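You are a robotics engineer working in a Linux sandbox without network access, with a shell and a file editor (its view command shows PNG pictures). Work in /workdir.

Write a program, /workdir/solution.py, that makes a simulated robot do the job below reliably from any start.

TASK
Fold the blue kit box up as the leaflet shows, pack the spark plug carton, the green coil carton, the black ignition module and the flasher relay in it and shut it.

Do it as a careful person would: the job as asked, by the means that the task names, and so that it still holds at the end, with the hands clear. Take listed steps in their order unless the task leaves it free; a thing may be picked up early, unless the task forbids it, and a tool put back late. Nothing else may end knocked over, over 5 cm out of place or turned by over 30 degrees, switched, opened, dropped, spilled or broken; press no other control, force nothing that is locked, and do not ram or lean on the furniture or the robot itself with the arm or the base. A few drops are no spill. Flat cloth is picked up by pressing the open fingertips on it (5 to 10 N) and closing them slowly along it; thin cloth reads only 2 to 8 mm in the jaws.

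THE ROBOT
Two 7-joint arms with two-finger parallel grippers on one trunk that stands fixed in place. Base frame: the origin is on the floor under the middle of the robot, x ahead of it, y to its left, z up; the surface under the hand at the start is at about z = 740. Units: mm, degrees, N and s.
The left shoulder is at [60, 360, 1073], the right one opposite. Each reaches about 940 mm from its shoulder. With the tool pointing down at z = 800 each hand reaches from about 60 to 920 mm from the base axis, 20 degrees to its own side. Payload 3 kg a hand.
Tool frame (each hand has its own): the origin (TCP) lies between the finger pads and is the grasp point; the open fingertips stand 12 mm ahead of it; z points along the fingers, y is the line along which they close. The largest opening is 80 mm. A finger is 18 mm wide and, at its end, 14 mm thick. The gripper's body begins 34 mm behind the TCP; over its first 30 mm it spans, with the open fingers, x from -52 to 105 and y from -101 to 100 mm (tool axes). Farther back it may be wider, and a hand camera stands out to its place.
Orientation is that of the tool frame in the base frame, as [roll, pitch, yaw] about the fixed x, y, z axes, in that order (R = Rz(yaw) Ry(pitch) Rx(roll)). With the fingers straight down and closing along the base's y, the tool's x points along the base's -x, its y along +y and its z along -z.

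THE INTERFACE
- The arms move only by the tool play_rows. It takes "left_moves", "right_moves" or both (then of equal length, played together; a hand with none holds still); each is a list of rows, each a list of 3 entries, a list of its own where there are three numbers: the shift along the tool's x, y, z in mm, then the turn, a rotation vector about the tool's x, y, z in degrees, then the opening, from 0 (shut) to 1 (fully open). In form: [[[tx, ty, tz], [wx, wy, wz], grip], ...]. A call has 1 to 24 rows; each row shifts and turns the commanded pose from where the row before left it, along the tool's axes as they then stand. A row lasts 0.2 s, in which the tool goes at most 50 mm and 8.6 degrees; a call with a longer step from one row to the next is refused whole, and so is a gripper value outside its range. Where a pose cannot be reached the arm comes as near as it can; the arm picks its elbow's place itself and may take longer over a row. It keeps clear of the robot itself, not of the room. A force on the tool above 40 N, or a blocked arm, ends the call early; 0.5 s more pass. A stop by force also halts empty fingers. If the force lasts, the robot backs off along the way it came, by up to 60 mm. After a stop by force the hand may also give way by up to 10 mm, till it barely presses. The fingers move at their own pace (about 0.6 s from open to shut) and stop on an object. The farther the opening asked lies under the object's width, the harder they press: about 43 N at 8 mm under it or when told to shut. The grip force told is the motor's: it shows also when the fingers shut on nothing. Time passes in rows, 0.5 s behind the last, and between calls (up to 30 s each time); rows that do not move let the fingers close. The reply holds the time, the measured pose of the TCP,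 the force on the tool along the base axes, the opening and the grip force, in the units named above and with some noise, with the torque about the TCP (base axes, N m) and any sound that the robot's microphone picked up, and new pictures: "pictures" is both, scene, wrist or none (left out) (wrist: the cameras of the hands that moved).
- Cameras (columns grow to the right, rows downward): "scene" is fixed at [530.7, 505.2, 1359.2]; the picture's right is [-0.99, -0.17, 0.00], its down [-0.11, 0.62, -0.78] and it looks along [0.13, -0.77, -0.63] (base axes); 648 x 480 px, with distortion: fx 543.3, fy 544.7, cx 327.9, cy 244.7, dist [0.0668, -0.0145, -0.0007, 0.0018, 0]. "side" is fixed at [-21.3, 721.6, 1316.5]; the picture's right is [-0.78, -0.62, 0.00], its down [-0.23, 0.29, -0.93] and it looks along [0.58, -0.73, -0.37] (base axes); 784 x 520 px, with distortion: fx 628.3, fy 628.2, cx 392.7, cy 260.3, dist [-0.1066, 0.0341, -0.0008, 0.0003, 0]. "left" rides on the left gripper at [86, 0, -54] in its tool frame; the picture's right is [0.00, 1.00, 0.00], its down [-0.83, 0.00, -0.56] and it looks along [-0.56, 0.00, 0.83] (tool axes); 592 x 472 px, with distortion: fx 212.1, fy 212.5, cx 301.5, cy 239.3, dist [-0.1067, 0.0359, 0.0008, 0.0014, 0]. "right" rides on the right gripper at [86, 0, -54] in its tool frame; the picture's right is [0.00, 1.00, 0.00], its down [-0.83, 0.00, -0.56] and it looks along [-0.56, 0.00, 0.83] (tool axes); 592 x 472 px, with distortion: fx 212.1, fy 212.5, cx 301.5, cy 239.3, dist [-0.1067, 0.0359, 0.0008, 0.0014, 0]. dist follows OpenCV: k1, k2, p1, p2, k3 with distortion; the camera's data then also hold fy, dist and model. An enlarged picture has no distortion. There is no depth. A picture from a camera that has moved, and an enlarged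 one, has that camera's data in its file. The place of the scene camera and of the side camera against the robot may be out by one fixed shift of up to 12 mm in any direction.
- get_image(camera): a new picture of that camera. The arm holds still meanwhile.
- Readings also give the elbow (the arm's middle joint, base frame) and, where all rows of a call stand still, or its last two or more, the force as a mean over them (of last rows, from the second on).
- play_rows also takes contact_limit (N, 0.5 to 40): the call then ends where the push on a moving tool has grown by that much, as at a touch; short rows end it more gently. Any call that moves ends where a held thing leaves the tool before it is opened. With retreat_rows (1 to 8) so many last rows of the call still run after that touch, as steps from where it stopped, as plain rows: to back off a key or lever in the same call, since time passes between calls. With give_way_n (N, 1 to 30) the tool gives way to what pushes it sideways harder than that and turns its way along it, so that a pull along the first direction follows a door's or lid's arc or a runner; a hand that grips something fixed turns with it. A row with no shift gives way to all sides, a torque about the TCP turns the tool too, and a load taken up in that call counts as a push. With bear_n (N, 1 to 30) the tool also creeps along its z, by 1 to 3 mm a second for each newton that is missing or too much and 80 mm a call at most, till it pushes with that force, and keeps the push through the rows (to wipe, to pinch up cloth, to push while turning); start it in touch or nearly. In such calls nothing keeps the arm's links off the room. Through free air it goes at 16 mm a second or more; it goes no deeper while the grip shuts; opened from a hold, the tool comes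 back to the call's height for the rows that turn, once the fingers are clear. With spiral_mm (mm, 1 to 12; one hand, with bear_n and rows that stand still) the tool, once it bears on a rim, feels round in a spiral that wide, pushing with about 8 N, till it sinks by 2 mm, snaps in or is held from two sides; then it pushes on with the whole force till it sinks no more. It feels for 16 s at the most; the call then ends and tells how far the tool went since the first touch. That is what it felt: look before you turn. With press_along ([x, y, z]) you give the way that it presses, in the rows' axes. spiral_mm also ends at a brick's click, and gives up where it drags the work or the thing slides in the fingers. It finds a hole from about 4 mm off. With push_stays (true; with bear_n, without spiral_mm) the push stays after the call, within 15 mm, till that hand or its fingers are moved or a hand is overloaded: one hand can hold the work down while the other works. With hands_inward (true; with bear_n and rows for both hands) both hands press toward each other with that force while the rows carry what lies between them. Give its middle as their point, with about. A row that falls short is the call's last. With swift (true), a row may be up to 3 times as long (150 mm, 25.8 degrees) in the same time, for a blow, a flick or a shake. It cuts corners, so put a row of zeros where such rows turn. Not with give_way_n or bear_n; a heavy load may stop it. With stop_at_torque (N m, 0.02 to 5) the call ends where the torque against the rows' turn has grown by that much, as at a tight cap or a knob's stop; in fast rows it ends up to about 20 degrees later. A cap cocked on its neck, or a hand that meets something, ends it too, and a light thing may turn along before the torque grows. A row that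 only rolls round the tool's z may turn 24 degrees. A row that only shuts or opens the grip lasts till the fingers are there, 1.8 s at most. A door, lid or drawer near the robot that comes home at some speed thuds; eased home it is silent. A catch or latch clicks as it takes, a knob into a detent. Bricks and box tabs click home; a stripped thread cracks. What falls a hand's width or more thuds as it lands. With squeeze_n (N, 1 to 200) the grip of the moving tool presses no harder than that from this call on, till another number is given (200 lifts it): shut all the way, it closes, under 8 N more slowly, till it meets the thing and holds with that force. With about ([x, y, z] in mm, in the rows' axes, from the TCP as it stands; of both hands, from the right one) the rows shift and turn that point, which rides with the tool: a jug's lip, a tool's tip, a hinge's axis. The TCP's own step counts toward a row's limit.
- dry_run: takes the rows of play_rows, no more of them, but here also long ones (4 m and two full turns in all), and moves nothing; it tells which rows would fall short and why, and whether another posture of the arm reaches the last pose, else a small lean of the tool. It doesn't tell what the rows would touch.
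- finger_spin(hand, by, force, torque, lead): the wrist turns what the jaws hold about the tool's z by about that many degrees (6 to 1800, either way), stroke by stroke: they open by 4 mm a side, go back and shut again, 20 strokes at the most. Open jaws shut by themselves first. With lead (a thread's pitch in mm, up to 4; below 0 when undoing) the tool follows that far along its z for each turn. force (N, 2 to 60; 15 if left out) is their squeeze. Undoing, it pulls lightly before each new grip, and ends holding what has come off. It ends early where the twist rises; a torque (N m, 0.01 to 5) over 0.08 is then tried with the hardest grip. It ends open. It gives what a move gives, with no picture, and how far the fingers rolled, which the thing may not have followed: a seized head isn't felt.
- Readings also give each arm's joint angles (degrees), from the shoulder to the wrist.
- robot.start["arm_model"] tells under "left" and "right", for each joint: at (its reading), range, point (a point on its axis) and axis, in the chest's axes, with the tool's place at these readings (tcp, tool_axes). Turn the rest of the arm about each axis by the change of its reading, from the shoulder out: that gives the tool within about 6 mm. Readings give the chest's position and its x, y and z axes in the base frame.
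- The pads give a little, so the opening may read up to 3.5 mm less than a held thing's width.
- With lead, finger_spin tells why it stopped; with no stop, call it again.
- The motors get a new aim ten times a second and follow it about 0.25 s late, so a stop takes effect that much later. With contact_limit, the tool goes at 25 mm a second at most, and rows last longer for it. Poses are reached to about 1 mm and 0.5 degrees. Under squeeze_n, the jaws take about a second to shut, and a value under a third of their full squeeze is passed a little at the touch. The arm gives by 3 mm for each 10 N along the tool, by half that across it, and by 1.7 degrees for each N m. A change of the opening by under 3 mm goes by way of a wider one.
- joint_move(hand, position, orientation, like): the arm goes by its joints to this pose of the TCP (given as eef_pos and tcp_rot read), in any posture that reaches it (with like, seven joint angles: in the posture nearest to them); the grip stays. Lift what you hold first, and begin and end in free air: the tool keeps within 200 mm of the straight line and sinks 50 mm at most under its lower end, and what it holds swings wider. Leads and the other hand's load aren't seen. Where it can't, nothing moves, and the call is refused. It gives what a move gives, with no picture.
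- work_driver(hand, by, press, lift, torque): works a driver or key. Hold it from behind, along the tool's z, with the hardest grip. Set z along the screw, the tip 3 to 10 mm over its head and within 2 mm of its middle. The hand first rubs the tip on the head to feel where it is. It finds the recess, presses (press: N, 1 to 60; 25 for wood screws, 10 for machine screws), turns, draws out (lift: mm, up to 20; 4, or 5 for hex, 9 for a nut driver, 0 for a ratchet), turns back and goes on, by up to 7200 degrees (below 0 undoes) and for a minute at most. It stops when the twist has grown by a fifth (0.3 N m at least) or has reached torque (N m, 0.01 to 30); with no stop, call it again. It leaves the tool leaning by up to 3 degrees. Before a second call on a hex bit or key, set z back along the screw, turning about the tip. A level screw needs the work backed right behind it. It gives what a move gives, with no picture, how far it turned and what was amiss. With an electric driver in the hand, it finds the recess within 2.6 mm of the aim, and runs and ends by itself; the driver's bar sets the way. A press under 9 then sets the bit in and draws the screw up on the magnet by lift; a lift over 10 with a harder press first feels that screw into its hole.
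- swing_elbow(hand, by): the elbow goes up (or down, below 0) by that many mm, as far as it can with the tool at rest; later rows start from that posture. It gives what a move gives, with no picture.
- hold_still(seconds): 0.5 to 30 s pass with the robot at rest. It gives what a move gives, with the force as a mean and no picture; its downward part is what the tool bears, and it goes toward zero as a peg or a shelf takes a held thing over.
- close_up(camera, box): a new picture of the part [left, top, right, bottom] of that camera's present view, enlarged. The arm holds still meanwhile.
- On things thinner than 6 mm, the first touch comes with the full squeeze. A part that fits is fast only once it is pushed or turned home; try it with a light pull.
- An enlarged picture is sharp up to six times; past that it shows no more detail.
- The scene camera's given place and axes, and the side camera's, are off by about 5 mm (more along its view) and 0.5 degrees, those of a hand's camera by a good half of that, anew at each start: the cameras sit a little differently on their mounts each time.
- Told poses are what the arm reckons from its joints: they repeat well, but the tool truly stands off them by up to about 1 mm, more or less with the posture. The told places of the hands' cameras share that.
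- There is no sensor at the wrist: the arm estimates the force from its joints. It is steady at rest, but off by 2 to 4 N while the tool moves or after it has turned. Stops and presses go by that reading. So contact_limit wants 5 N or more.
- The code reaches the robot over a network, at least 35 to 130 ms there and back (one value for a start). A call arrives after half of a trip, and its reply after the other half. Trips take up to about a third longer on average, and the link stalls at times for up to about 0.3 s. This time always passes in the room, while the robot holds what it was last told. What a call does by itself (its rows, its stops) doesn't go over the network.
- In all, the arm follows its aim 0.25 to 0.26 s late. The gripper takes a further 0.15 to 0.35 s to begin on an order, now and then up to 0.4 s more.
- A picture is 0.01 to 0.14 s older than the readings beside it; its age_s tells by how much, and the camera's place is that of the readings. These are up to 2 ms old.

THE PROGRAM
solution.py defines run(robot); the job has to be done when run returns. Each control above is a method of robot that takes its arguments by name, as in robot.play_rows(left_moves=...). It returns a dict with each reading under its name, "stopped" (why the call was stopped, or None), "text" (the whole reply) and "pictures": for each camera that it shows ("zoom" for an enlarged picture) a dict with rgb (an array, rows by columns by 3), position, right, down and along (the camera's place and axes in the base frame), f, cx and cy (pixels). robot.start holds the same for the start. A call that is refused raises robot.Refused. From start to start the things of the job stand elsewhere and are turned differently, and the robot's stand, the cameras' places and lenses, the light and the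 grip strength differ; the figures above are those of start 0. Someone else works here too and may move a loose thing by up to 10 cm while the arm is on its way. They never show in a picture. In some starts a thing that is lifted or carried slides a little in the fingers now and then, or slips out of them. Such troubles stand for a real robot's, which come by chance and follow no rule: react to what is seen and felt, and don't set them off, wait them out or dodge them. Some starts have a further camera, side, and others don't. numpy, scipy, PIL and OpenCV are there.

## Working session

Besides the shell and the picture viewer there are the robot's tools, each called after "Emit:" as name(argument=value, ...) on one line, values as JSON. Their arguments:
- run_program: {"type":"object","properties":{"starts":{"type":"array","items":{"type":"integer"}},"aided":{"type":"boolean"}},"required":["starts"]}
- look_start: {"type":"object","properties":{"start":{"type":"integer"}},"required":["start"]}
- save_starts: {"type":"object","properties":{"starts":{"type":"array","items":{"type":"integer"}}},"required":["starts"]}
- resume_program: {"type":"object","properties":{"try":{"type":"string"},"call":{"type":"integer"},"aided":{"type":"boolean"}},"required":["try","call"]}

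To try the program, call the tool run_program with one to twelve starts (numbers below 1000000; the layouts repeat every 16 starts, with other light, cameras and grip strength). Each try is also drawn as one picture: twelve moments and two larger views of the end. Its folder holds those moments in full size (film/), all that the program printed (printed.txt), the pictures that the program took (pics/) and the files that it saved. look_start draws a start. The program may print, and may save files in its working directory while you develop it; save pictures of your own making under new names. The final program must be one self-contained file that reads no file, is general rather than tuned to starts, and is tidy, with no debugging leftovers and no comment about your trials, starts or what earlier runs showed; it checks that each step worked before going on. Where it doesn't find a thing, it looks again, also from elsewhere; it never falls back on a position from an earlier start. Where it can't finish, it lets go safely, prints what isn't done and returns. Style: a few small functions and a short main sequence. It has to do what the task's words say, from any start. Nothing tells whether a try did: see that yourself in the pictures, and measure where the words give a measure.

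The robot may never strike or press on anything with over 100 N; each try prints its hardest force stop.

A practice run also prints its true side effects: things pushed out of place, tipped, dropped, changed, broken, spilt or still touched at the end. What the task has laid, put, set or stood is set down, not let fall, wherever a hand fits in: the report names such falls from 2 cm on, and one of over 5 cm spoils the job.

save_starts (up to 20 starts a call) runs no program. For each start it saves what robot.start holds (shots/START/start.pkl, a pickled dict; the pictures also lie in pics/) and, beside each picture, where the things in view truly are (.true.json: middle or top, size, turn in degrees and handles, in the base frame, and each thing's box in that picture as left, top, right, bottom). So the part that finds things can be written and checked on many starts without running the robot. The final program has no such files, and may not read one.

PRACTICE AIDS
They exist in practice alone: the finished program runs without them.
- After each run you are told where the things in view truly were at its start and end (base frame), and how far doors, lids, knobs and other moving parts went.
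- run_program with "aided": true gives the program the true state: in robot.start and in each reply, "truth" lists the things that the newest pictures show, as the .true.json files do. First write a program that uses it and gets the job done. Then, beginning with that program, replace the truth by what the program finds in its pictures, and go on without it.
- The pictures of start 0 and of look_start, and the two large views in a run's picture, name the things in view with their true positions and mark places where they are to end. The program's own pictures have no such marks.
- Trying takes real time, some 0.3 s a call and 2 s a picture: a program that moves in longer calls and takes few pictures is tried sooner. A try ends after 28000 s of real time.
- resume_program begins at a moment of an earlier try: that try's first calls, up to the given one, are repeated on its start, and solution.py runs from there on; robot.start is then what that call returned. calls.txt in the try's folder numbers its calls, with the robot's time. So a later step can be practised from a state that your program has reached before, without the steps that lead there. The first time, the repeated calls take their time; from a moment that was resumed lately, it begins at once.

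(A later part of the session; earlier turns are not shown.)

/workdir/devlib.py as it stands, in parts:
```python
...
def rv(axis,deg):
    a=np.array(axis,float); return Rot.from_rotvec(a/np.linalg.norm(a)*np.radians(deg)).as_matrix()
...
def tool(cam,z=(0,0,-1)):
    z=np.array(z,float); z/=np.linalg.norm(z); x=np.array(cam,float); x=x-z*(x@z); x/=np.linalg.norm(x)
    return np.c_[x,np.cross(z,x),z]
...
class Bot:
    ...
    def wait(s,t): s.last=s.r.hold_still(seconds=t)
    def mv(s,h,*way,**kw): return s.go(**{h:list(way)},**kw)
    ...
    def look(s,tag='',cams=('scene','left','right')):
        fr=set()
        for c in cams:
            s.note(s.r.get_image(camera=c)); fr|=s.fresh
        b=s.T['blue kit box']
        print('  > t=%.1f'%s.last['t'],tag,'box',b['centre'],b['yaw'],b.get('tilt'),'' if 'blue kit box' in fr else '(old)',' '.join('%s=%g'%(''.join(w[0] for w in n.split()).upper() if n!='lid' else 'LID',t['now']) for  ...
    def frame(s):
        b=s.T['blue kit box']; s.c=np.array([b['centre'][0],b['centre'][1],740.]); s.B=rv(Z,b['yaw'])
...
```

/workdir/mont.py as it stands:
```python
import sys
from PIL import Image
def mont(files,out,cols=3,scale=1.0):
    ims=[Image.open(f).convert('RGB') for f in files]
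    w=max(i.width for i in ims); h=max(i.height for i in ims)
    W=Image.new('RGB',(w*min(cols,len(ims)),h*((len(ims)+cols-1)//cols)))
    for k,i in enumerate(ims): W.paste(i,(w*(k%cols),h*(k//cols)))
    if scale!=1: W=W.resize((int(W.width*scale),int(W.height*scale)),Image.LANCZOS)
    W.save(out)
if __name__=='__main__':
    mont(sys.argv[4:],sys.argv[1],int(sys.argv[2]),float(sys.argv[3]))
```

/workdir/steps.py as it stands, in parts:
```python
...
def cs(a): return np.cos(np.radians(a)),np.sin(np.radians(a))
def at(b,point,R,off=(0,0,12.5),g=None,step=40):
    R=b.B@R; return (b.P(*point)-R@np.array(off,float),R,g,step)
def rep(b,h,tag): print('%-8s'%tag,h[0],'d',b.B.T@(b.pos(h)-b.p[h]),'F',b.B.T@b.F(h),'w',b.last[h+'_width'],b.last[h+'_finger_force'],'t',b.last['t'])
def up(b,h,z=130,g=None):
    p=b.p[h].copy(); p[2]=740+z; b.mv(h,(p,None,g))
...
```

```bash
cd /workdir && ./lg; tail -4 $(ls -d runs/*|tail -1)/calls.txt; ./lp 3 3 1
```

```text
/workdir/runs/038_start8
  > t=384.8  box [602.0, -111.0, 741.0] 179.0 0  LBE=90.1 LLW=93.3 LS=89.2 LF=102 RBE=91.7 RLW=91.2 RS=89.2 WT=89
{'name': 'spark plug carton', 'centre': [876.0, -511.0, 752.0], 'size': [88.0, 24.0, 24.0], 'yaw': -179.0, 'tilt': 0, 'foot_top_z': [740.0, 764.0]}
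{'name': 'green coil carton', 'centre': [658.0, -501.0, 762.0], 'size': [45.0, 45.0, 45.0], 'yaw': -29.0, 'tilt': 0, 'foot_top_z': [740.0, 785.0]}
{'name': 'black ignition module', 'centre': [690.0, 201.0, 751.0], 'size': [64.0, 38.0, 23.0], 'yaw': 0.0, 'tilt': 0, 'foot_top_z': [740.0, 763.0]}
{'name': 'flasher relay', 'centre': [751.0, 150.0, 760.0], 'size': [32.0, 32.0, 41.0], 'yaw': 35.0, 'tilt': 0, 'foot_top_z': [740.0, 781.0]}
grip       t=393.4 | l [598.9 150.  851.2] d[-1.1  0.   1.2] F[-0.1  0.6 -1.5] w79.9 | r [ 875.6 -511.1  762.4] d[-0.4 -0.1  0.4] F[ 0.7 -0.7  1. ] w23.5
lifted     t=395.9 | l [598.9 150.  851.2] d[-1.1  0.   1.2] F[ 0.2  0.6 -1.5] w79.9 | r [ 875.2 -510.9  800.5] d[-0.8  0.1  0.5] F[ 0.8 -0.2 -0.4] w23.5
down       t=398.2 | l [598.9 150.  851.2] d[-1.1  0.   1.2] F[-0.5  0.2 -1.4] w79.9 | r [ 759.8 -479.8  763. ] d[-0.2  0.2  1. ] F[-0.2 -1.2 -1.1] w23.5
  > t=400.5 put box [602.0, -111.0, 741.0] 179.0 0  FW=89.5 IW=90.2 LLW=93.3 LS=89.2 LF=102 RLW=91.2 RS=89.2 WT=89
grip       t=404.5 | l [598.9 150.  851.2] d[-1.1  0.   1.2] F[ 0.   0.2 -1.1] w79.9 | r [ 758.5 -480.1  762.2] d[-0.5 -0.1  0.2] F[ 1.2 -2.   0.2] w23.5
lifted     t=407.6 | l [598.9 150.  851.2] d[-1.1  0.   1.2] F[ 0.1  0.9 -1.2] w79.9 | r [ 758.3 -479.9  835.3] d[-0.7  0.1  0.3] F[ 0.5 -1.5 -1.3] w23.5
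down       t=411.5 | l [598.9 150.  851.2] d[-1.1  0.   1.2] F[-0.7  0.5 -1.2] w79.9 | r [ 600.7 -152.8  764.3] d[-0.6  0.2  0.8] F[ 1.2 -1.8  1. ] w23.5
  > t=414.3 put box [602.0, -111.0, 741.0] 179.0 0  FW=89.5 IW=90.2 LBE=90.1 LLW=93.2 LS=89.2 RBE=91.7 RFE=89.6 RLW=91.2 RS=89.2 WT=89
grip       t=420.5 | l [689.2 201.  762.8] d[-0.8  0.   0.8] F[ 1.1  1.4 -0.1] w37.5 | r [ 619.3 -450.2  850.3] d[-0.7 -0.2  0.3] F[ 1.9 -0.4 -0.8] w31.5
lifted     t=423.4 | l [689.4 201.2 835.7] d[-0.6  0.2  0.7] F[ 0.  -0.5 -0.9] w37.5 | r [ 619.3 -450.1  850.2] d[-0.7 -0.1  0.2] F[-0.5 -0.2  0.5] w31.5
down       t=427.7 | l [597.3 -94.9 764.9] d[0.  0.  1.4] F[1.1 1.1 0.6] w37.5 | r [ 619.3 -450.2  850.2] d[-0.7 -0.2  0.2] F[ 0.7 -1.3  0.8] w31.5
  > t=430.6 put box [602.0, -111.0, 741.0] 179.0 0  FW=89.5 IW=90.2 LBE=90.1 LLW=93.2 LS=89.2 LF=102 RBE=91.7 RFE=89.6 RS=89.2 WT=89
grip       t=435.7 | l [750.3 150.6 763. ] d[-0.7  0.6  1. ] F[ 0.5  0.5 -0.2] w29.9 | r [ 619.3 -450.3  850.3] d[-0.7 -0.3  0.3] F[ 0.9 -0.9  0.5] w31.5
lifted     t=438.6 | l [750.3 150.1 835.7] d[-0.7  0.1  0.7] F[ 0.9  0.5 -1.7] w29.9 | r [ 619.3 -450.3  850.3] d[-0.7 -0.3  0.3] F[ 1.6 -1.3  0.6] w31.5
down       t=443.1 | l [549.5 -96.2 764.6] d[ 0.2 -0.1  1.1] F[-0.5  1.3  2.4] w29.9 | r [ 619.3 -450.3  850.3] d[-0.7 -0.3  0.3] F[ 0.  -0.8  1.3] w31.5
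  > t=445.8 put box [602.0, -111.0, 741.0] 179.0 0  FW=89.5 IW=90.2 LBE=90.1 LLW=93.2 LS=89.2 LF=102 RBE=91.7 RS=89.2 WT=89
grip       t=452.3 | l [598.9 150.5 849.9] d[-1.1  0.5 -0.1] F[ 0.3  0.  -1.1] w38.9 | r [ 657.9 -501.3  774.5] d[-0.1 -0.3  0.5] F[ 1.5 -2.2 -0.1] w43.9
lifted     t=455.2 | l [598.9 150.5 849.8] d[-1.1  0.5 -0.2] F[-0.3  0.3 -1.4] w38.9 | r [ 657.3 -501.6  850. ] d[-0.7 -0.6  0. ] F[ 1.6 -2.3  0.2] w43.9
down       t=459.3 | l [598.9 150.5 849.9] d[-1.1  0.5 -0.1] F[-0.7  0.9 -0.5] w38.9 | r [648.6 -95.9 776.8] d[-0.7 -0.1  1.3] F[ 0.1  0.2 -0.1] w43.9
  > t=461.8 put box [602.0, -111.0, 741.0] 179.0 0  FW=89.5 IW=90.2 LBE=90.1 LLW=93.2 LS=89.2 RBE=91.7 RFE=89.6 RLW=91.2 RS=89.2 WT=89
{'name': 'spark plug carton', 'centre': [602.0, -153.0, 754.0], 'size': [88.0, 24.0, 24.0], 'yaw': 179.0, 'tilt': 0, 'foot_top_z': [742.0, 766.0]}
{'name': 'green coil carton', 'centre': [649.0, -96.0, 764.0], 'size': [45.0, 45.0, 45.0], 'yaw': -1.0, 'tilt': 0, 'foot_top_z': [742.0, 787.0]}
{'name': 'black ignition module', 'centre': [597.0, -95.0, 753.0], 'size': [64.0, 38.0, 23.0], 'yaw': -91.0, 'tilt': 0, 'foot_top_z': [742.0, 765.0]}
{'name': 'flasher relay', 'centre': [551.0, -96.0, 762.0], 'size': [32.0, 32.0, 41.0], 'yaw': 124.0, 'tilt': 0, 'foot_top_z': [742.0, 783.0]}
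296 461.8 s play_rows
297 461.8 s get_image
298 461.9 s get_image
299 461.9 s get_image
```

```bash
cd /workdir
cat > exp.py <<'E'
def main(b):
    b.look(); b.frame(); h=Rr
    hinge=np.array((0,74.5,0)); out=Y; R0=tool(Y)
    def P(u,z,step=40): return at(b,hinge+u*out+z*Z,R0,[-9,0,12.5],0,step)
    def K(t,f,r): return 52.5*np.array(cs(t))+r*np.array(cs(t+f))
    b.mv(h,P(203,75))
    R=rv(X,30)@tool(-Y)
    b.mv(L,at(b,(0,-78,80),R,g=1),at(b,(0,-65,60),R,step=8)); b.mv(L,*N*4,bear_n=12,push_stays=True,press_along=(b.R[L].T@-Z).tolist()); rep(b,L,'hold')
    b.look(); b.frame()
    b.mv(h,P(203,20),P(202,4,8),P(201,-1,2),P(192.5,-1,2.5),*N,squeeze_n=200); rep(b,h,'edge')
    for seg in (((0,4),(1,10),(4,16),(10,20)),((20,22),(30,22)),((40,22),(50,22))):
        b.mv(h,*[P(*K(t,f,139),6) for t,f in seg]); rep(b,h,'A'); b.look('A')
    b.mv(h,*[P(*(K(t,f,142)+[1,-d]),6) for t,f,d in ((54,22,8),(58,22,15),(66,22,15))]); rep(b,h,'B'); b.look('B')
    b.mv(h,*[P(*K(t,f,127),6) for t,f in ((74,24),(82,26),(88,30))]); rep(b,h,'C'); b.look('C')
    b.mv(L,at(b,(0,-75,66),R),at(b,(0,-130,70),R)); b.look('L off')
    for t,f in ((88,45),(88,60),(88,70),(89,78),(90,84),(90,90)):
        b.mv(h,P(*K(t,f,127),6)); rep(b,h,'D'); b.look('D')
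    b.wait(15); b.look('held'); b.mv(h,P(-127,120,6)); b.look('free'); b.wait(10); b.look('later')
E
./mk
```

```text
(no output)
```

Emit:
resume_program(try="038_start8", call=296, aided=true)

```text
start 8: the program ran to its end; ended at 531 s after 70 calls; force stops 0; side effects: none; picture: runs/039_start8/film.png
truly, at the start (base frame, mm): blue kit box middle [692.0, -93.0, 741.0], turned 177.0 degrees; spark plug carton middle [876.0, -511.0, 752.0], turned -179.0 degrees; blue kit box inside top [692.0, -94.0, 742.0], turned 177.0 degrees; green coil carton middle [658.0, -501.0, 762.0], turned -29.0 degrees; black ignition module middle [590.0, 140.0, 751.0], turned 46.0 degrees; flasher relay middle [751.0, 150.0, 760.0], turned 35.0 degrees; blue kit box right front ear middle [586.0, 14.0, 741.0], turned to -0.0 degrees (shut 90.0, open 0.0); blue kit box right side middle [581.0, -87.0, 741.0], turned to -0.0 degrees (shut 90.0, open 0.0); blue kit box wall top middle [699.0, 36.0, 741.0], turned to -0.0 degrees (shut 90.0, open 0.0); blue kit box inner wall middle [700.0, 64.0, 741.0], turned to -0.0 degrees (shut 90.0, open 0.0); blue kit box front wall middle [697.0, 8.0, 741.0], turned to -0.0 degrees (shut 90.0, open 0.0); blue kit box right lid wing middle [580.0, -289.0, 741.0], turned to 0.0 degrees (shut 90.0, open 0.0); blue kit box right back ear middle [576.0, -187.0, 741.0], turned to 0.0 degrees (shut 90.0, open 0.0); blue kit box lid flap middle [678.0, -383.0, 741.0], turned to 0.0 degrees (shut 90.0, open 0.0); blue kit box lid middle [683.0, -290.0, 741.0], turned to 0.0 degrees (shut 90.0, open 0.0); blue kit box back wall middle [687.0, -193.0, 741.0], turned to -0.0 degrees (shut 90.0, open 0.0)
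truly, at the end (base frame, mm): blue kit box middle [601.0, -101.0, 741.0], turned 179.0 degrees; spark plug carton middle [601.0, -143.0, 754.0], turned 179.0 degrees; blue kit box inside top [601.0, -102.0, 742.0], turned 179.0 degrees; green coil carton middle [648.0, -86.0, 764.0], turned -1.0 degrees; black ignition module middle [597.0, -85.0, 753.0], turned -91.0 degrees; flasher relay middle [551.0, -85.0, 762.0], turned 124.0 degrees; blue kit box wall top middle [603.0, -28.0, 793.0], turned to 89.0 degrees (shut 90.0, open 0.0); blue kit box front wall middle [603.0, -26.0, 767.0], turned to 89.5 degrees (shut 90.0, open 0.0); blue kit box inner wall middle [603.0, -31.0, 767.0], turned to 90.2 degrees (shut 90.0, open 0.0); blue kit box left front ear middle [660.0, -30.0, 767.0], turned to 89.6 degrees (shut 90.0, open 0.0); blue kit box right front ear middle [546.0, -27.0, 767.0], turned to 89.6 degrees (shut 90.0, open 0.0); blue kit box left side middle [688.0, -103.0, 767.0], turned to 89.2 degrees (shut 90.0, open 0.0); blue kit box right side middle [515.0, -99.0, 767.0], turned to 89.2 degrees (shut 90.0, open 0.0); blue kit box right back ear middle [541.0, -171.0, 767.0], turned to 91.7 degrees (shut 90.0, open 0.0); blue kit box left back ear middle [659.0, -174.0, 767.0], turned to 90.1 degrees (shut 90.0, open 0.0); blue kit box back wall middle [599.0, -202.0, 741.0], turned to 0.0 degrees (shut 90.0, open 0.0)
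truly, parts that move: blue kit box right front ear turns from 90 (shut) to 0 (open) degrees: -0 at the start, -0 to 90.5 on the way, 89.6 at the end; blue kit box right side turns from 90 (shut) to 0 (open) degrees: -0 at the start, -0 to 89.2 on the way, 89.2 at the end; blue kit box wall top turns from 90 (shut) to 0 (open) degrees: -0 at the start, -0 to 89 on the way, 89 at the end; blue kit box inner wall turns from 90 (shut) to 0 (open) degrees: -0 at the start, -0 to 90.2 on the way, 90.2 at the end; blue kit box front wall turns from 90 (shut) to 0 (open) degrees: -0 at the start, -0 to 90.5 on the way, 89.5 at the end; blue kit box right lid wing turns from 90 (shut) to 0 (open) degrees: 0 at the start, 0 to 91.2 on the way, 91.1 at the end; blue kit box right back ear turns from 90 (shut) to 0 (open) degrees: 0 at the start, 0 to 91.7 on the way, 91.7 at the end; blue kit box lid flap turns from 90 (shut) to 0 (open) degrees: 0 at the start, 0 to 102 on the way, 101.4 at the end
```

```bash
cd /workdir && ./lg; tail -4 $(ls -d runs/*|tail -1)/calls.txt; d=$(ls -d runs/*|tail -1); python3 mont.py pics/a.png 4 0.75 $(ls $d/pics/*scene.png | tail -16)
```

```text
/workdir/runs/039_start8
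  > t=461.8  box [602.0, -111.0, 741.0] 179.0 0  FW=89.5 IW=90.2 LBE=90.1 LLW=93.2 LS=89.2 RBE=91.7 RFE=89.6 RLW=91.2 RS=89.2 WT=89
hold     l d [0. 0. 0.] F [ 4.8 -2.  13.2] w 79.7 0.1 t 470.1
  > t=470.1  box [602.0, -111.0, 741.0] 179.0 0  FW=90.1 IW=90.2 LLW=93.2 LS=89.2 LF=102 RBE=91.7 RFE=90.4 RLW=91.2 RS=89.2 WT=89
edge     r d [-1.1  2.   1.1] F [3.4 4.3 2.2] w 0.0 22.5 t 473.6
A        r d [-0.8  1.   0.5] F [1.3 3.8 1.6] w 0.0 22.4 t 477.1
  > t=477.1 A box [602.0, -111.0, 741.0] 179.0 0  FW=90.5 IW=90.2 LBE=90.1 LLW=93.2 LS=89.2 LID=25.2 LF=102 RBE=91.7 RLW=91.1 RS=89.2 WT=89
A        r d [-1.3 -0.1  0.4] F [ 2.5 -1.8  0.9] w 0.0 22.1 t 480.4
  > t=480.4 A box [602.0, -111.0, 741.0] 179.0 0  FW=90.5 IW=90.2 LBE=90.1 LLW=93.2 LS=89.2 LID=6.1 LF=101.4 RBE=91.7 RLW=91.1 RS=89.2 WT=89
A        r d [-0.4 -0.8  0.5] F [ 1.8  0.1 -0.1] w 0.0 21.8 t 483.6
  > t=483.6 A box [603.0, -111.0, 741.0] 179.0 0  FW=90.3 IW=90.2 LBE=90.1 LFE=90.5 LLW=93.2 LS=89.2 LID=6.1 LF=101.4 RBE=91.7 RFE=90.5 RLW=91.1 RS=89.2 WT=89
B        r d [ 0.3 -0.7 -0.5] F [3.7 0.2 1.2] w 0.0 22.5 t 486.3
  > t=486.3 B box [603.0, -111.0, 741.0] 179.0 0  FW=90.1 IW=90.2 LBE=90.1 LFE=90.5 LS=89.2 RBE=91.7 RFE=90.5 RS=89.2 WT=89
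C        r d [ 0.5 -0.3 -0.8] F [ 2.9 -0.5  0. ] w 0.0 22.3 t 490.2
  > t=490.2 C box [603.0, -111.0, 741.0] 179.0 0  FW=90.1 IW=90.2 LBE=90.1 LFE=90.5 LS=89.2 RBE=91.7 RFE=90.5 RS=89.2 WT=89
  > t=491.5 L off box [601.0, -101.0, 741.0] 179.0 0  FW=89.5 IW=90.2 LBE=90.1 LFE=89.6 LS=89.2 RBE=91.7 RFE=89.6 RS=89.2 WT=89
D        r d [ 0.9  0.1 -0.8] F [3.7 0.7 1.3] w 0.0 22.1 t 493.5
  > t=493.5 D box [601.0, -101.0, 741.0] 179.0 0  FW=89.5 IW=90.2 LBE=90.1 LFE=89.6 LS=89.2 RBE=91.7 RFE=89.6 RS=89.2 WT=89
D        r d [ 0.7  0.2 -0.9] F [3.1 0.1 2. ] w 0.0 21.8 t 495.4
  > t=495.4 D box [601.0, -101.0, 741.0] 179.0 0  FW=89.5 IW=90.2 LBE=90.1 LFE=89.6 LS=89.2 RBE=91.7 RFE=89.6 RS=89.2 WT=89
D        r d [ 0.3  0.4 -0.8] F [ 3.5 -0.6  2.5] w 0.0 22.2 t 496.9
  > t=496.9 D box [601.0, -101.0, 741.0] 179.0 0  FW=89.5 IW=90.2 LBE=90.1 LFE=89.6 LS=89.2 RBE=91.7 RFE=89.6 RS=89.2 WT=89
D        r d [ 1.2 -0.1 -1.2] F [3.  0.3 1.5] w 0.0 22.4 t 498.4
  > t=498.4 D box [601.0, -101.0, 741.0] 179.0 0  FW=89.5 IW=90.2 LBE=90.1 LFE=89.6 LS=89.2 RBE=91.7 RFE=89.6 RS=89.2 WT=89
D        r d [ 0.8  0.4 -0.8] F [ 2.9 -0.   2.1] w 0.0 22.0 t 499.7
  > t=499.7 D box [601.0, -101.0, 741.0] 179.0 0  FW=89.5 IW=90.2 LBE=90.1 LFE=89.6 LS=89.2 RBE=91.7 RFE=89.6 RS=89.2 WT=89
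D        r d [ 0.4  0.3 -0.4] F [ 3.2 -0.7  1.6] w 0.0 22.5 t 501.0
  > t=501.0 D box [601.0, -101.0, 741.0] 179.0 0  FW=89.5 IW=90.2 LBE=90.1 LFE=89.6 LS=89.2 RBE=91.7 RFE=89.6 RS=89.2 WT=89
  > t=516.8 held box [601.0, -101.0, 741.0] 179.0 0  FW=89.5 IW=90.2 LBE=90.1 LFE=89.6 LS=89.2 RBE=91.7 RFE=89.6 RS=89.2 WT=89
  > t=519.9 free box [601.0, -101.0, 741.0] 179.0 0  FW=89.5 IW=90.2 LBE=90.1 LFE=89.6 LS=89.2 RBE=91.7 RFE=89.6 RS=89.2 WT=89
  > t=530.6 later box [601.0, -101.0, 741.0] 179.0 0  FW=89.5 IW=90.2 LBE=90.1 LFE=89.6 LS=89.2 RBE=91.7 RFE=89.6 RS=89.2 WT=89
363 530.6 s hold_still
364 530.6 s get_image
365 530.7 s get_image
366 530.7 s get_image
```

View /workdir/pics/a.png

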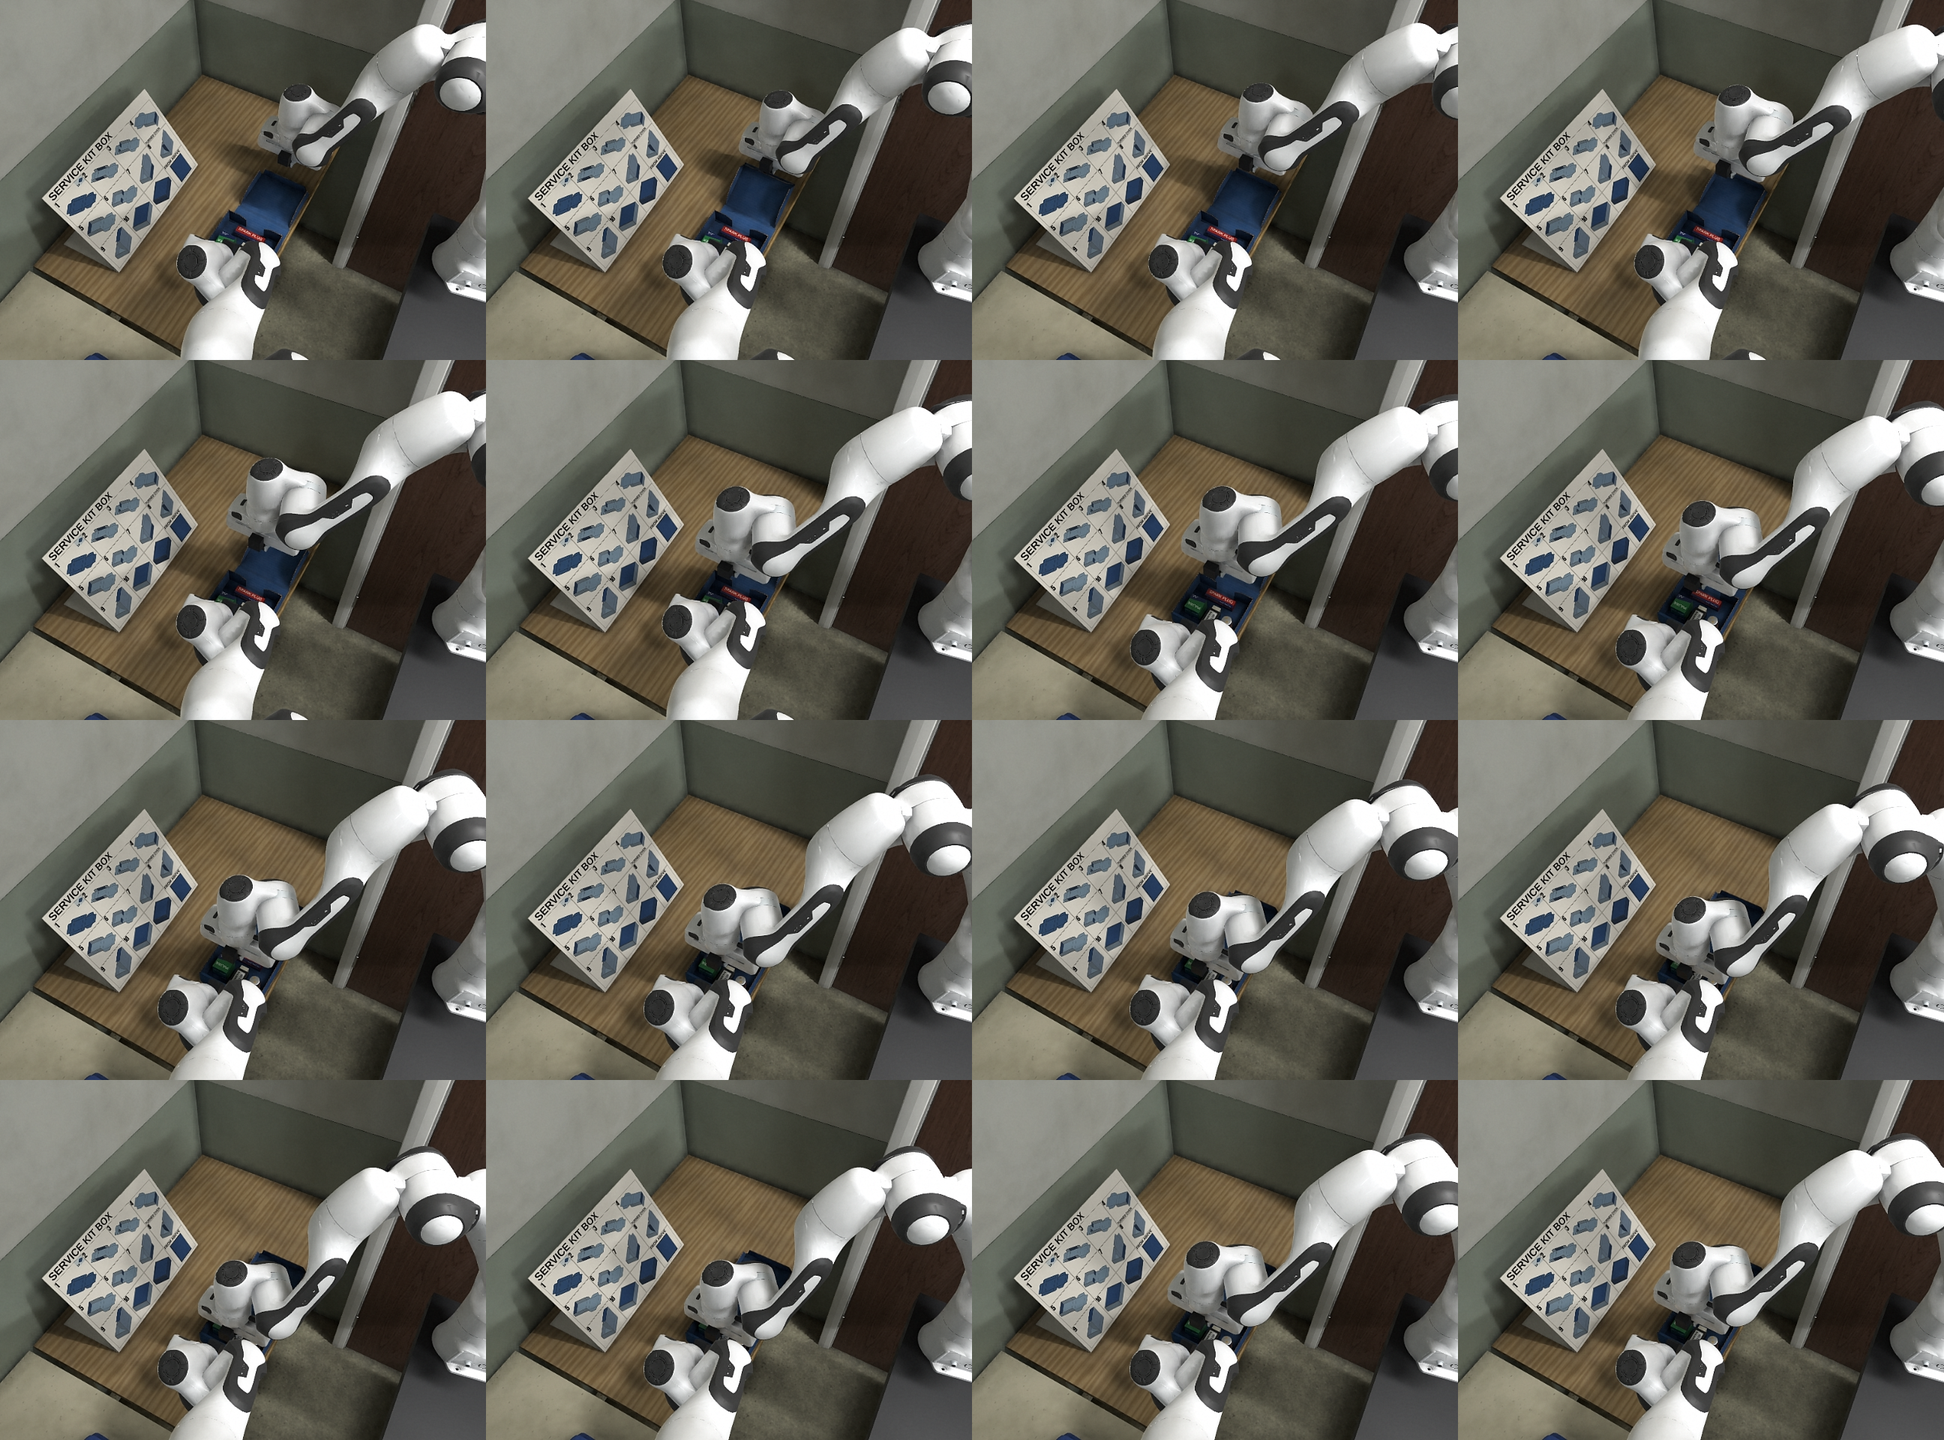

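```bash
cd /workdir && grep -n "480.4" runs/039_start8/calls.txt; cat > exp.py <<'E'
def main(b):
    b.look(); b.frame(); h=Rr
    hinge=np.array((0,74.5,0)); out=Y; R0=tool(Y)
    def P(u,z,step=40): return at(b,hinge+u*out+z*Z,R0,[-9,0,12.5],0,step)
    def K(t,f,r): return 52.5*np.array(cs(t))+r*np.array(cs(t+f))
    R=rv(X,30)@tool(-Y)
    b.mv(h,P(203,75),P(203,20),P(202,4,8),P(191.5,4,2.5),*N,squeeze_n=200); rep(b,h,'edge')
    for seg in (((0,12),(0,20),(0,30)),((15,35),(30,40)),((42,48),)):
        b.mv(h,*[P(*(K(t,f,142)-[2,12]),6) for t,f in seg]); rep(b,h,'A'); b.look('A')
    b.mv(h,*[P(*K(t,f,128),6) for t,f in ((55,45),(68,45))]); rep(b,h,'C'); b.look('C')
    up(b,L,82); b.mv(L,at(b,(0,-170,70),R)); b.look('L off')
    for t,f in ((82,48),(86,60),(88,70),(89,78),(90,84),(90,90)):
        b.mv(h,P(*K(t,f,128),6)); rep(b,h,'D'); b.look('D')
    b.wait(15); b.look('held'); b.mv(h,P(-127,120,6)); b.look('free'); b.wait(10); b.look('later')
E
./mk
```

```text
311:311 480.4 s play_rows
```

Emit:
resume_program(try="039_start8", call=311, aided=true)

```text
start 8: the program ran to its end; ended at 540 s after 61 calls; force stops 0; side effects: none; picture: runs/040_start8/film.png
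truly, at the start (base frame, mm): blue kit box middle [692.0, -93.0, 741.0], turned 177.0 degrees; spark plug carton middle [876.0, -511.0, 752.0], turned -179.0 degrees; blue kit box inside top [692.0, -94.0, 742.0], turned 177.0 degrees; green coil carton middle [658.0, -501.0, 762.0], turned -29.0 degrees; black ignition module middle [590.0, 140.0, 751.0], turned 46.0 degrees; flasher relay middle [751.0, 150.0, 760.0], turned 35.0 degrees; blue kit box right front ear middle [586.0, 14.0, 741.0], turned to -0.0 degrees (shut 90.0, open 0.0); blue kit box right side middle [581.0, -87.0, 741.0], turned to -0.0 degrees (shut 90.0, open 0.0); blue kit box wall top middle [699.0, 36.0, 741.0], turned to -0.0 degrees (shut 90.0, open 0.0); blue kit box inner wall middle [700.0, 64.0, 741.0], turned to -0.0 degrees (shut 90.0, open 0.0); blue kit box front wall middle [697.0, 8.0, 741.0], turned to -0.0 degrees (shut 90.0, open 0.0); blue kit box right lid wing middle [580.0, -289.0, 741.0], turned to 0.0 degrees (shut 90.0, open 0.0); blue kit box right back ear middle [576.0, -187.0, 741.0], turned to 0.0 degrees (shut 90.0, open 0.0); blue kit box lid flap middle [678.0, -383.0, 741.0], turned to 0.0 degrees (shut 90.0, open 0.0); blue kit box lid middle [683.0, -290.0, 741.0], turned to 0.0 degrees (shut 90.0, open 0.0); blue kit box back wall middle [687.0, -193.0, 741.0], turned to -0.0 degrees (shut 90.0, open 0.0)
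truly, at the end (base frame, mm): blue kit box middle [603.0, -110.0, 741.0], turned 179.0 degrees; spark plug carton middle [603.0, -152.0, 754.0], turned 179.0 degrees; blue kit box inside top [603.0, -112.0, 742.0], turned 179.0 degrees; green coil carton middle [650.0, -96.0, 764.0], turned -1.0 degrees; black ignition module middle [599.0, -94.0, 753.0], turned -91.0 degrees; flasher relay middle [553.0, -95.0, 762.0], turned 124.0 degrees; blue kit box wall top middle [604.0, -38.0, 793.0], turned to 89.0 degrees (shut 90.0, open 0.0); blue kit box inner wall middle [604.0, -41.0, 767.0], turned to 90.2 degrees (shut 90.0, open 0.0); blue kit box front wall middle [605.0, -36.0, 767.0], turned to 89.5 degrees (shut 90.0, open 0.0); blue kit box right front ear middle [547.0, -37.0, 767.0], turned to 89.6 degrees (shut 90.0, open 0.0); blue kit box left front ear middle [662.0, -39.0, 767.0], turned to 89.6 degrees (shut 90.0, open 0.0); blue kit box right side middle [517.0, -109.0, 767.0], turned to 89.2 degrees (shut 90.0, open 0.0); blue kit box left side middle [689.0, -112.0, 767.0], turned to 89.2 degrees (shut 90.0, open 0.0); blue kit box right back ear middle [543.0, -181.0, 767.0], turned to 91.7 degrees (shut 90.0, open 0.0); blue kit box left back ear middle [660.0, -184.0, 767.0], turned to 90.1 degrees (shut 90.0, open 0.0); blue kit box back wall middle [601.0, -211.0, 741.0], turned to 0.7 degrees (shut 90.0, open 0.0)
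truly, parts that move: blue kit box right front ear turns from 90 (shut) to 0 (open) degrees: -0 at the start, -0 to 90.5 on the way, 89.6 at the end; blue kit box right side turns from 90 (shut) to 0 (open) degrees: -0 at the start, -0 to 89.2 on the way, 89.2 at the end; blue kit box wall top turns from 90 (shut) to 0 (open) degrees: -0 at the start, -0 to 89 on the way, 89 at the end; blue kit box inner wall turns from 90 (shut) to 0 (open) degrees: -0 at the start, -0 to 90.2 on the way, 90.2 at the end; blue kit box front wall turns from 90 (shut) to 0 (open) degrees: -0 at the start, -0 to 90.5 on the way, 89.5 at the end; blue kit box right lid wing turns from 90 (shut) to 0 (open) degrees: 0 at the start, 0 to 91.2 on the way, 91.1 at the end; blue kit box right back ear turns from 90 (shut) to 0 (open) degrees: 0 at the start, 0 to 91.7 on the way, 91.7 at the end; blue kit box lid flap turns from 90 (shut) to 0 (open) degrees: 0 at the start, 0 to 102 on the way, 101.1 at the end
```

```bash
cd /workdir && ./lg; tail -4 $(ls -d runs/*|tail -1)/calls.txt; d=$(ls -d runs/*|tail -1); python3 mont.py pics/a.png 4 0.7 $(ls $d/pics/*left.png | tail -12)
```

```text
/workdir/runs/040_start8
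  > t=480.4  box [602.0, -111.0, 741.0] 179.0 0  FW=90.5 IW=90.2 LBE=90.1 LLW=93.2 LS=89.2 LID=6.1 LF=101.4 RBE=91.7 RLW=91.1 RS=89.2 WT=89
edge     r d [ 0.2  1.8 -0.2] F [ 2.8  3.2 -0.1] w 0.0 21.6 t 484.0
A        r d [-0.3  1.6  0.8] F [2.9 5.1 1.6] w 0.0 22.6 t 486.9
  > t=486.9 A box [603.0, -110.0, 741.0] 179.0 0  FW=90.5 IW=90.2 LBE=90.1 LLW=93.2 LS=89.2 LID=29.7 LF=101.5 RBE=91.7 RLW=91.1 RS=89.2 WT=89
A        r d [0.  0.4 0.6] F [ 2.7 -0.3 -0.7] w 0.0 22.4 t 492.1
  > t=492.1 A box [603.0, -110.0, 741.0] 179.0 0  BW=19.2 FW=90.5 LBE=90.1 LLW=93.2 LS=89.2 LID=53 LF=101.5 RBE=91.7 RLW=91.1 RS=89.2 WT=89
A        r d [ 0.1 -0.4  0.1] F [ 3.3 -0.   0.9] w 0.0 22.3 t 494.8
  > t=494.8 A box [603.0, -110.0, 741.0] 179.0 0  BW=0.7 FW=90.4 IW=90.2 LBE=90.1 LFE=90.4 LLW=93.2 LS=89.2 LID=16.1 LF=101.1 RBE=91.7 RFE=90.4 RLW=91.1 RS=89.2 WT=89
C        r d [ 0.4 -0.1 -0.1] F [3.3 0.1 1.4] w 0.0 22.4 t 497.9
  > t=497.9 C box [603.0, -110.0, 741.0] 179.0 0  BW=0.7 FW=90.4 IW=90.2 LBE=90.1 LFE=90.4 LS=89.2 RBE=91.7 RFE=90.4 RS=89.2 WT=89
  > t=499.9 L off box [603.0, -110.0, 741.0] 179.0 0  BW=0.7 FW=89.5 IW=90.2 LBE=90.1 LFE=89.6 LS=89.2 RBE=91.7 RFE=89.6 RS=89.2 WT=89
D        r d [ 0.3 -0.4 -1.2] F [ 3.3 -0.6  1.6] w 0.0 22.6 t 502.2
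  > t=502.2 D box [603.0, -110.0, 741.0] 179.0 0  BW=0.7 FW=89.5 IW=90.2 LBE=90.1 LFE=89.6 LS=89.2 RBE=91.7 RFE=89.6 RS=89.2 WT=89
D        r d [ 0.  -0.  -0.7] F [ 4.4 -0.6  1. ] w 0.0 22.2 t 504.5
  > t=504.5 D box [603.0, -110.0, 741.0] 179.0 0  BW=0.7 FW=89.5 IW=90.2 LBE=90.1 LFE=89.6 LS=89.2 RBE=91.7 RFE=89.6 RS=89.2 WT=89
D        r d [ 0.5 -0.5 -0.3] F [3.  0.2 1.1] w 0.0 22.1 t 506.2
  > t=506.2 D box [603.0, -110.0, 741.0] 179.0 0  BW=0.7 FW=89.5 IW=90.2 LBE=90.1 LFE=89.6 LS=89.2 RBE=91.7 RFE=89.6 RS=89.2 WT=89
D        r d [ 0.3  0.1 -1. ] F [ 2.7 -1.8  2.4] w 0.0 22.2 t 507.7
  > t=507.7 D box [603.0, -110.0, 741.0] 179.0 0  BW=0.7 FW=89.5 IW=90.2 LBE=90.1 LFE=89.6 LS=89.2 RBE=91.7 RFE=89.6 RS=89.2 WT=89
D        r d [ 0.7 -0.1 -0.2] F [ 3.2 -0.3  0.9] w 0.0 22.7 t 509.0
  > t=509.0 D box [603.0, -110.0, 741.0] 179.0 0  BW=0.7 FW=89.5 IW=90.2 LBE=90.1 LFE=89.6 LS=89.2 RBE=91.7 RFE=89.6 RS=89.2 WT=89
D        r d [ 0.5 -0.3 -0.5] F [ 4.9 -1.1  0.9] w 0.0 22.2 t 510.5
  > t=510.5 D box [603.0, -110.0, 741.0] 179.0 0  BW=0.7 FW=89.5 IW=90.2 LBE=90.1 LFE=89.6 LS=89.2 RBE=91.7 RFE=89.6 RS=89.2 WT=89
  > t=526.2 held box [603.0, -110.0, 741.0] 179.0 0  BW=0.7 FW=89.5 IW=90.2 LBE=90.1 LFE=89.6 LS=89.2 RBE=91.7 RFE=89.6 RS=89.2 WT=89
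  > t=529.3 free box [603.0, -110.0, 741.0] 179.0 0  BW=0.7 FW=89.5 IW=90.2 LBE=90.1 LFE=89.6 LS=89.2 RBE=91.7 RFE=89.6 RS=89.2 WT=89
  > t=540.0 later box [603.0, -110.0, 741.0] 179.0 0  BW=0.7 FW=89.5 IW=90.2 LBE=90.1 LFE=89.6 LS=89.2 RBE=91.7 RFE=89.6 RS=89.2 WT=89
369 540.0 s hold_still
370 540.1 s get_image
371 540.1 s get_image
372 540.2 s get_image
```

View /workdir/pics/a.png

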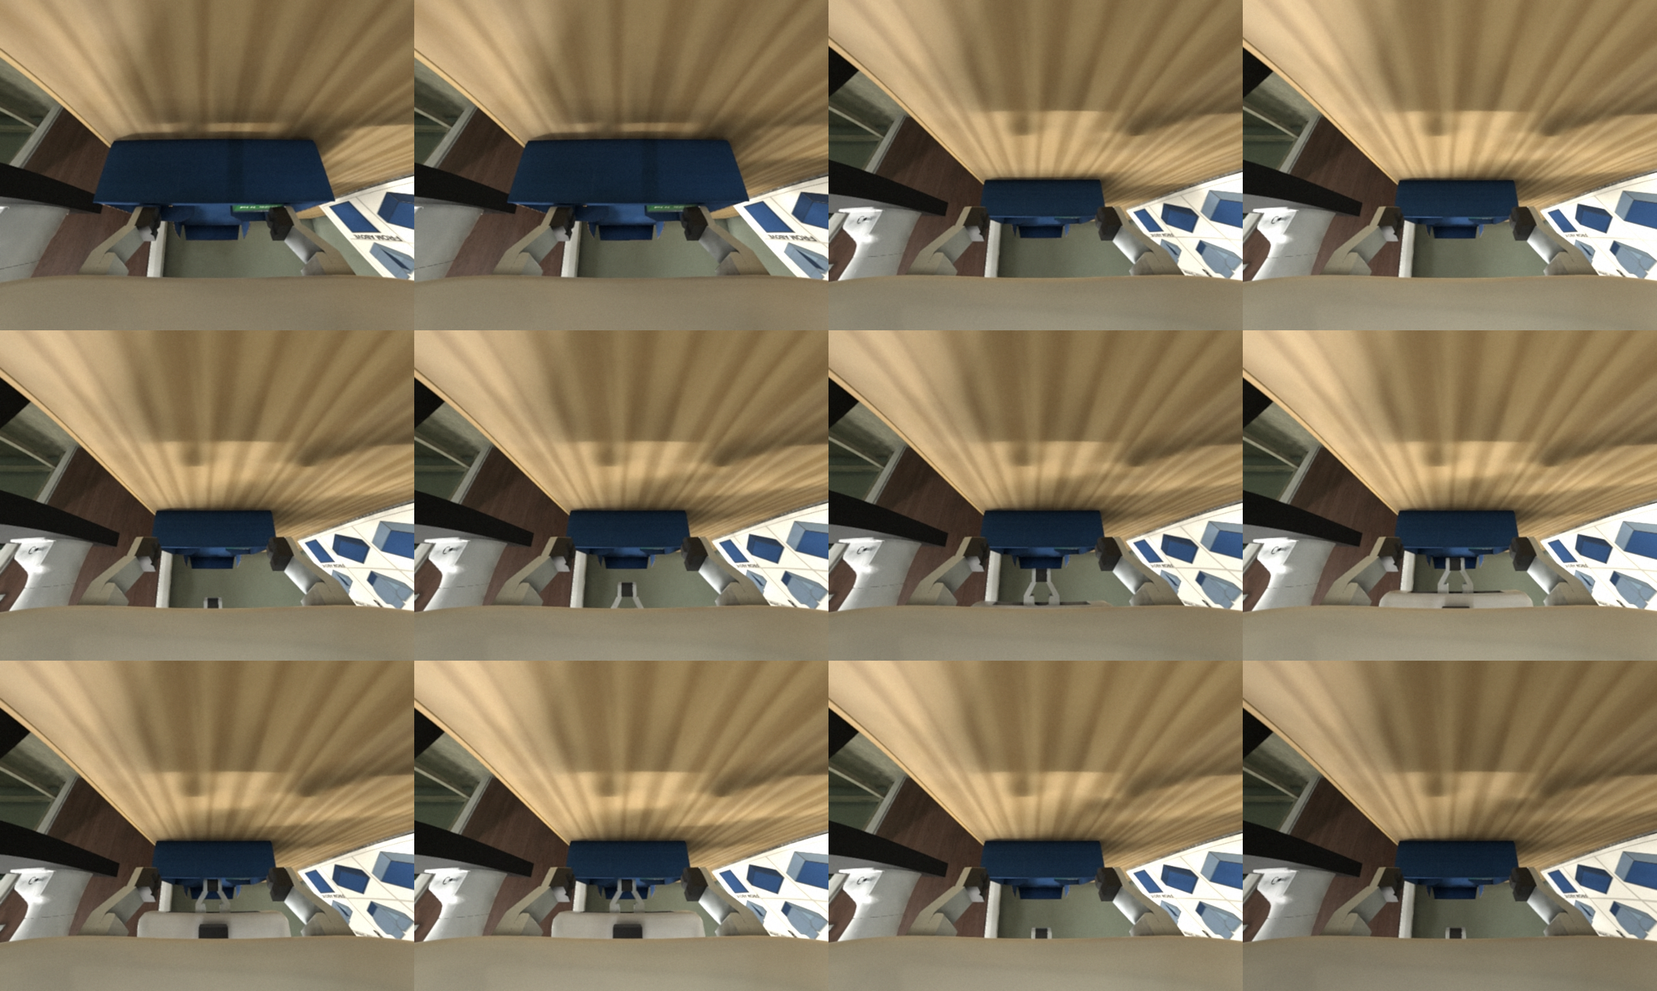

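```bash
cd /workdir && cat > exp.py <<'E'
def main(b):
    b.look(); b.frame(); h=Rr
    hinge=np.array((0,74.5,0)); out=Y; R0=tool(Y)
    def P(u,z,step=40): return at(b,hinge+u*out+z*Z,R0,[-9,0,12.5],0,step)
    def K(t,f,r): return 52.5*np.array(cs(t))+r*np.array(cs(t+f))
    R=rv(X,30)@tool(-Y)
    b.mv(h,P(203,75),P(203,20),P(202,4,8),P(191.5,4,2.5),*N,squeeze_n=200); rep(b,h,'edge')
    for seg in (((0,12,12),(0,20,12),(0,30,12)),((10,45,18),(20,53,25)),((35,55,28),)):
        b.mv(h,*[P(*(K(t,f,142)-[2,d]),10) for t,f,d in seg]); rep(b,h,'A'); b.look('A',('scene','left'))
    for t,f in ((50,55),(65,55)): b.mv(h,P(*K(t,f,115),8)); rep(b,h,'C'); b.look('C',('scene','left'))
    up(b,L,82); b.mv(L,at(b,(0,-170,70),R)); b.look('L off')
    for t,f in ((82,55),(86,62),(88,70),(89,78),(90,84),(90,90)):
        b.mv(h,P(*K(t,f,115),6)); rep(b,h,'D'); b.look('D')
    b.wait(15); b.look('held'); b.mv(h,P(-115,120,6)); b.look('free'); b.wait(10); b.look('later')
E
./mk
```

```text
(no output)
```

Emit:
resume_program(try="039_start8", call=311, aided=true)

```text
start 8: the program ran to its end; ended at 504 s after 41 calls; force stops 1, the hardest at 44 N; side effects: none; picture: runs/041_start8/film.png
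truly, at the start (base frame, mm): blue kit box middle [692.0, -93.0, 741.0], turned 177.0 degrees; spark plug carton middle [876.0, -511.0, 752.0], turned -179.0 degrees; blue kit box inside top [692.0, -94.0, 742.0], turned 177.0 degrees; green coil carton middle [658.0, -501.0, 762.0], turned -29.0 degrees; black ignition module middle [590.0, 140.0, 751.0], turned 46.0 degrees; flasher relay middle [751.0, 150.0, 760.0], turned 35.0 degrees; blue kit box right front ear middle [586.0, 14.0, 741.0], turned to -0.0 degrees (shut 90.0, open 0.0); blue kit box right side middle [581.0, -87.0, 741.0], turned to -0.0 degrees (shut 90.0, open 0.0); blue kit box wall top middle [699.0, 36.0, 741.0], turned to -0.0 degrees (shut 90.0, open 0.0); blue kit box inner wall middle [700.0, 64.0, 741.0], turned to -0.0 degrees (shut 90.0, open 0.0); blue kit box front wall middle [697.0, 8.0, 741.0], turned to -0.0 degrees (shut 90.0, open 0.0); blue kit box right lid wing middle [580.0, -289.0, 741.0], turned to 0.0 degrees (shut 90.0, open 0.0); blue kit box right back ear middle [576.0, -187.0, 741.0], turned to 0.0 degrees (shut 90.0, open 0.0); blue kit box lid flap middle [678.0, -383.0, 741.0], turned to 0.0 degrees (shut 90.0, open 0.0); blue kit box lid middle [683.0, -290.0, 741.0], turned to 0.0 degrees (shut 90.0, open 0.0); blue kit box back wall middle [687.0, -193.0, 741.0], turned to -0.0 degrees (shut 90.0, open 0.0)
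truly, at the end (base frame, mm): blue kit box middle [604.0, -108.0, 741.0], turned 179.0 degrees; spark plug carton middle [607.0, -130.0, 754.0], turned -176.0 degrees; blue kit box inside top [604.0, -109.0, 742.0], turned 179.0 degrees; green coil carton middle [651.0, -92.0, 764.0], turned -1.0 degrees; black ignition module middle [600.0, -85.0, 753.0], turned -91.0 degrees; flasher relay middle [554.0, -93.0, 762.0], turned 124.0 degrees; blue kit box wall top middle [606.0, -35.0, 793.0], turned to 89.0 degrees (shut 90.0, open 0.0); blue kit box inner wall middle [606.0, -38.0, 767.0], turned to 90.2 degrees (shut 90.0, open 0.0); blue kit box front wall middle [606.0, -33.0, 767.0], turned to 89.5 degrees (shut 90.0, open 0.0); blue kit box right front ear middle [549.0, -34.0, 767.0], turned to 89.6 degrees (shut 90.0, open 0.0); blue kit box left front ear middle [663.0, -37.0, 767.0], turned to 89.6 degrees (shut 90.0, open 0.0); blue kit box right side middle [518.0, -106.0, 767.0], turned to 89.2 degrees (shut 90.0, open 0.0); blue kit box left side middle [691.0, -110.0, 767.0], turned to 89.2 degrees (shut 90.0, open 0.0); blue kit box right back ear middle [543.0, -168.0, 767.0], turned to 112.3 degrees (shut 90.0, open 0.0); blue kit box left back ear middle [662.0, -178.0, 767.0], turned to 96.2 degrees (shut 90.0, open 0.0); blue kit box back wall middle [603.0, -208.0, 748.0], turned to 15.5 degrees (shut 90.0, open 0.0)
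truly, parts that move: blue kit box right front ear turns from 90 (shut) to 0 (open) degrees: -0 at the start, -0 to 89.6 on the way, 89.6 at the end; blue kit box right side turns from 90 (shut) to 0 (open) degrees: -0 at the start, -0 to 89.2 on the way, 89.2 at the end; blue kit box wall top turns from 90 (shut) to 0 (open) degrees: -0 at the start, -0 to 89 on the way, 89 at the end; blue kit box inner wall turns from 90 (shut) to 0 (open) degrees: -0 at the start, -0 to 90.2 on the way, 90.2 at the end; blue kit box front wall turns from 90 (shut) to 0 (open) degrees: -0 at the start, -0 to 90.5 on the way, 89.5 at the end; blue kit box right lid wing turns from 90 (shut) to 0 (open) degrees: 0 at the start, 0 to 109.5 on the way, 92.5 at the end; blue kit box right back ear turns from 90 (shut) to 0 (open) degrees: 0 at the start, 0 to 172 on the way, 112.3 at the end; blue kit box lid flap turns from 90 (shut) to 0 (open) degrees: 0 at the start, 0 to 102.6 on the way, 102.2 at the end
```

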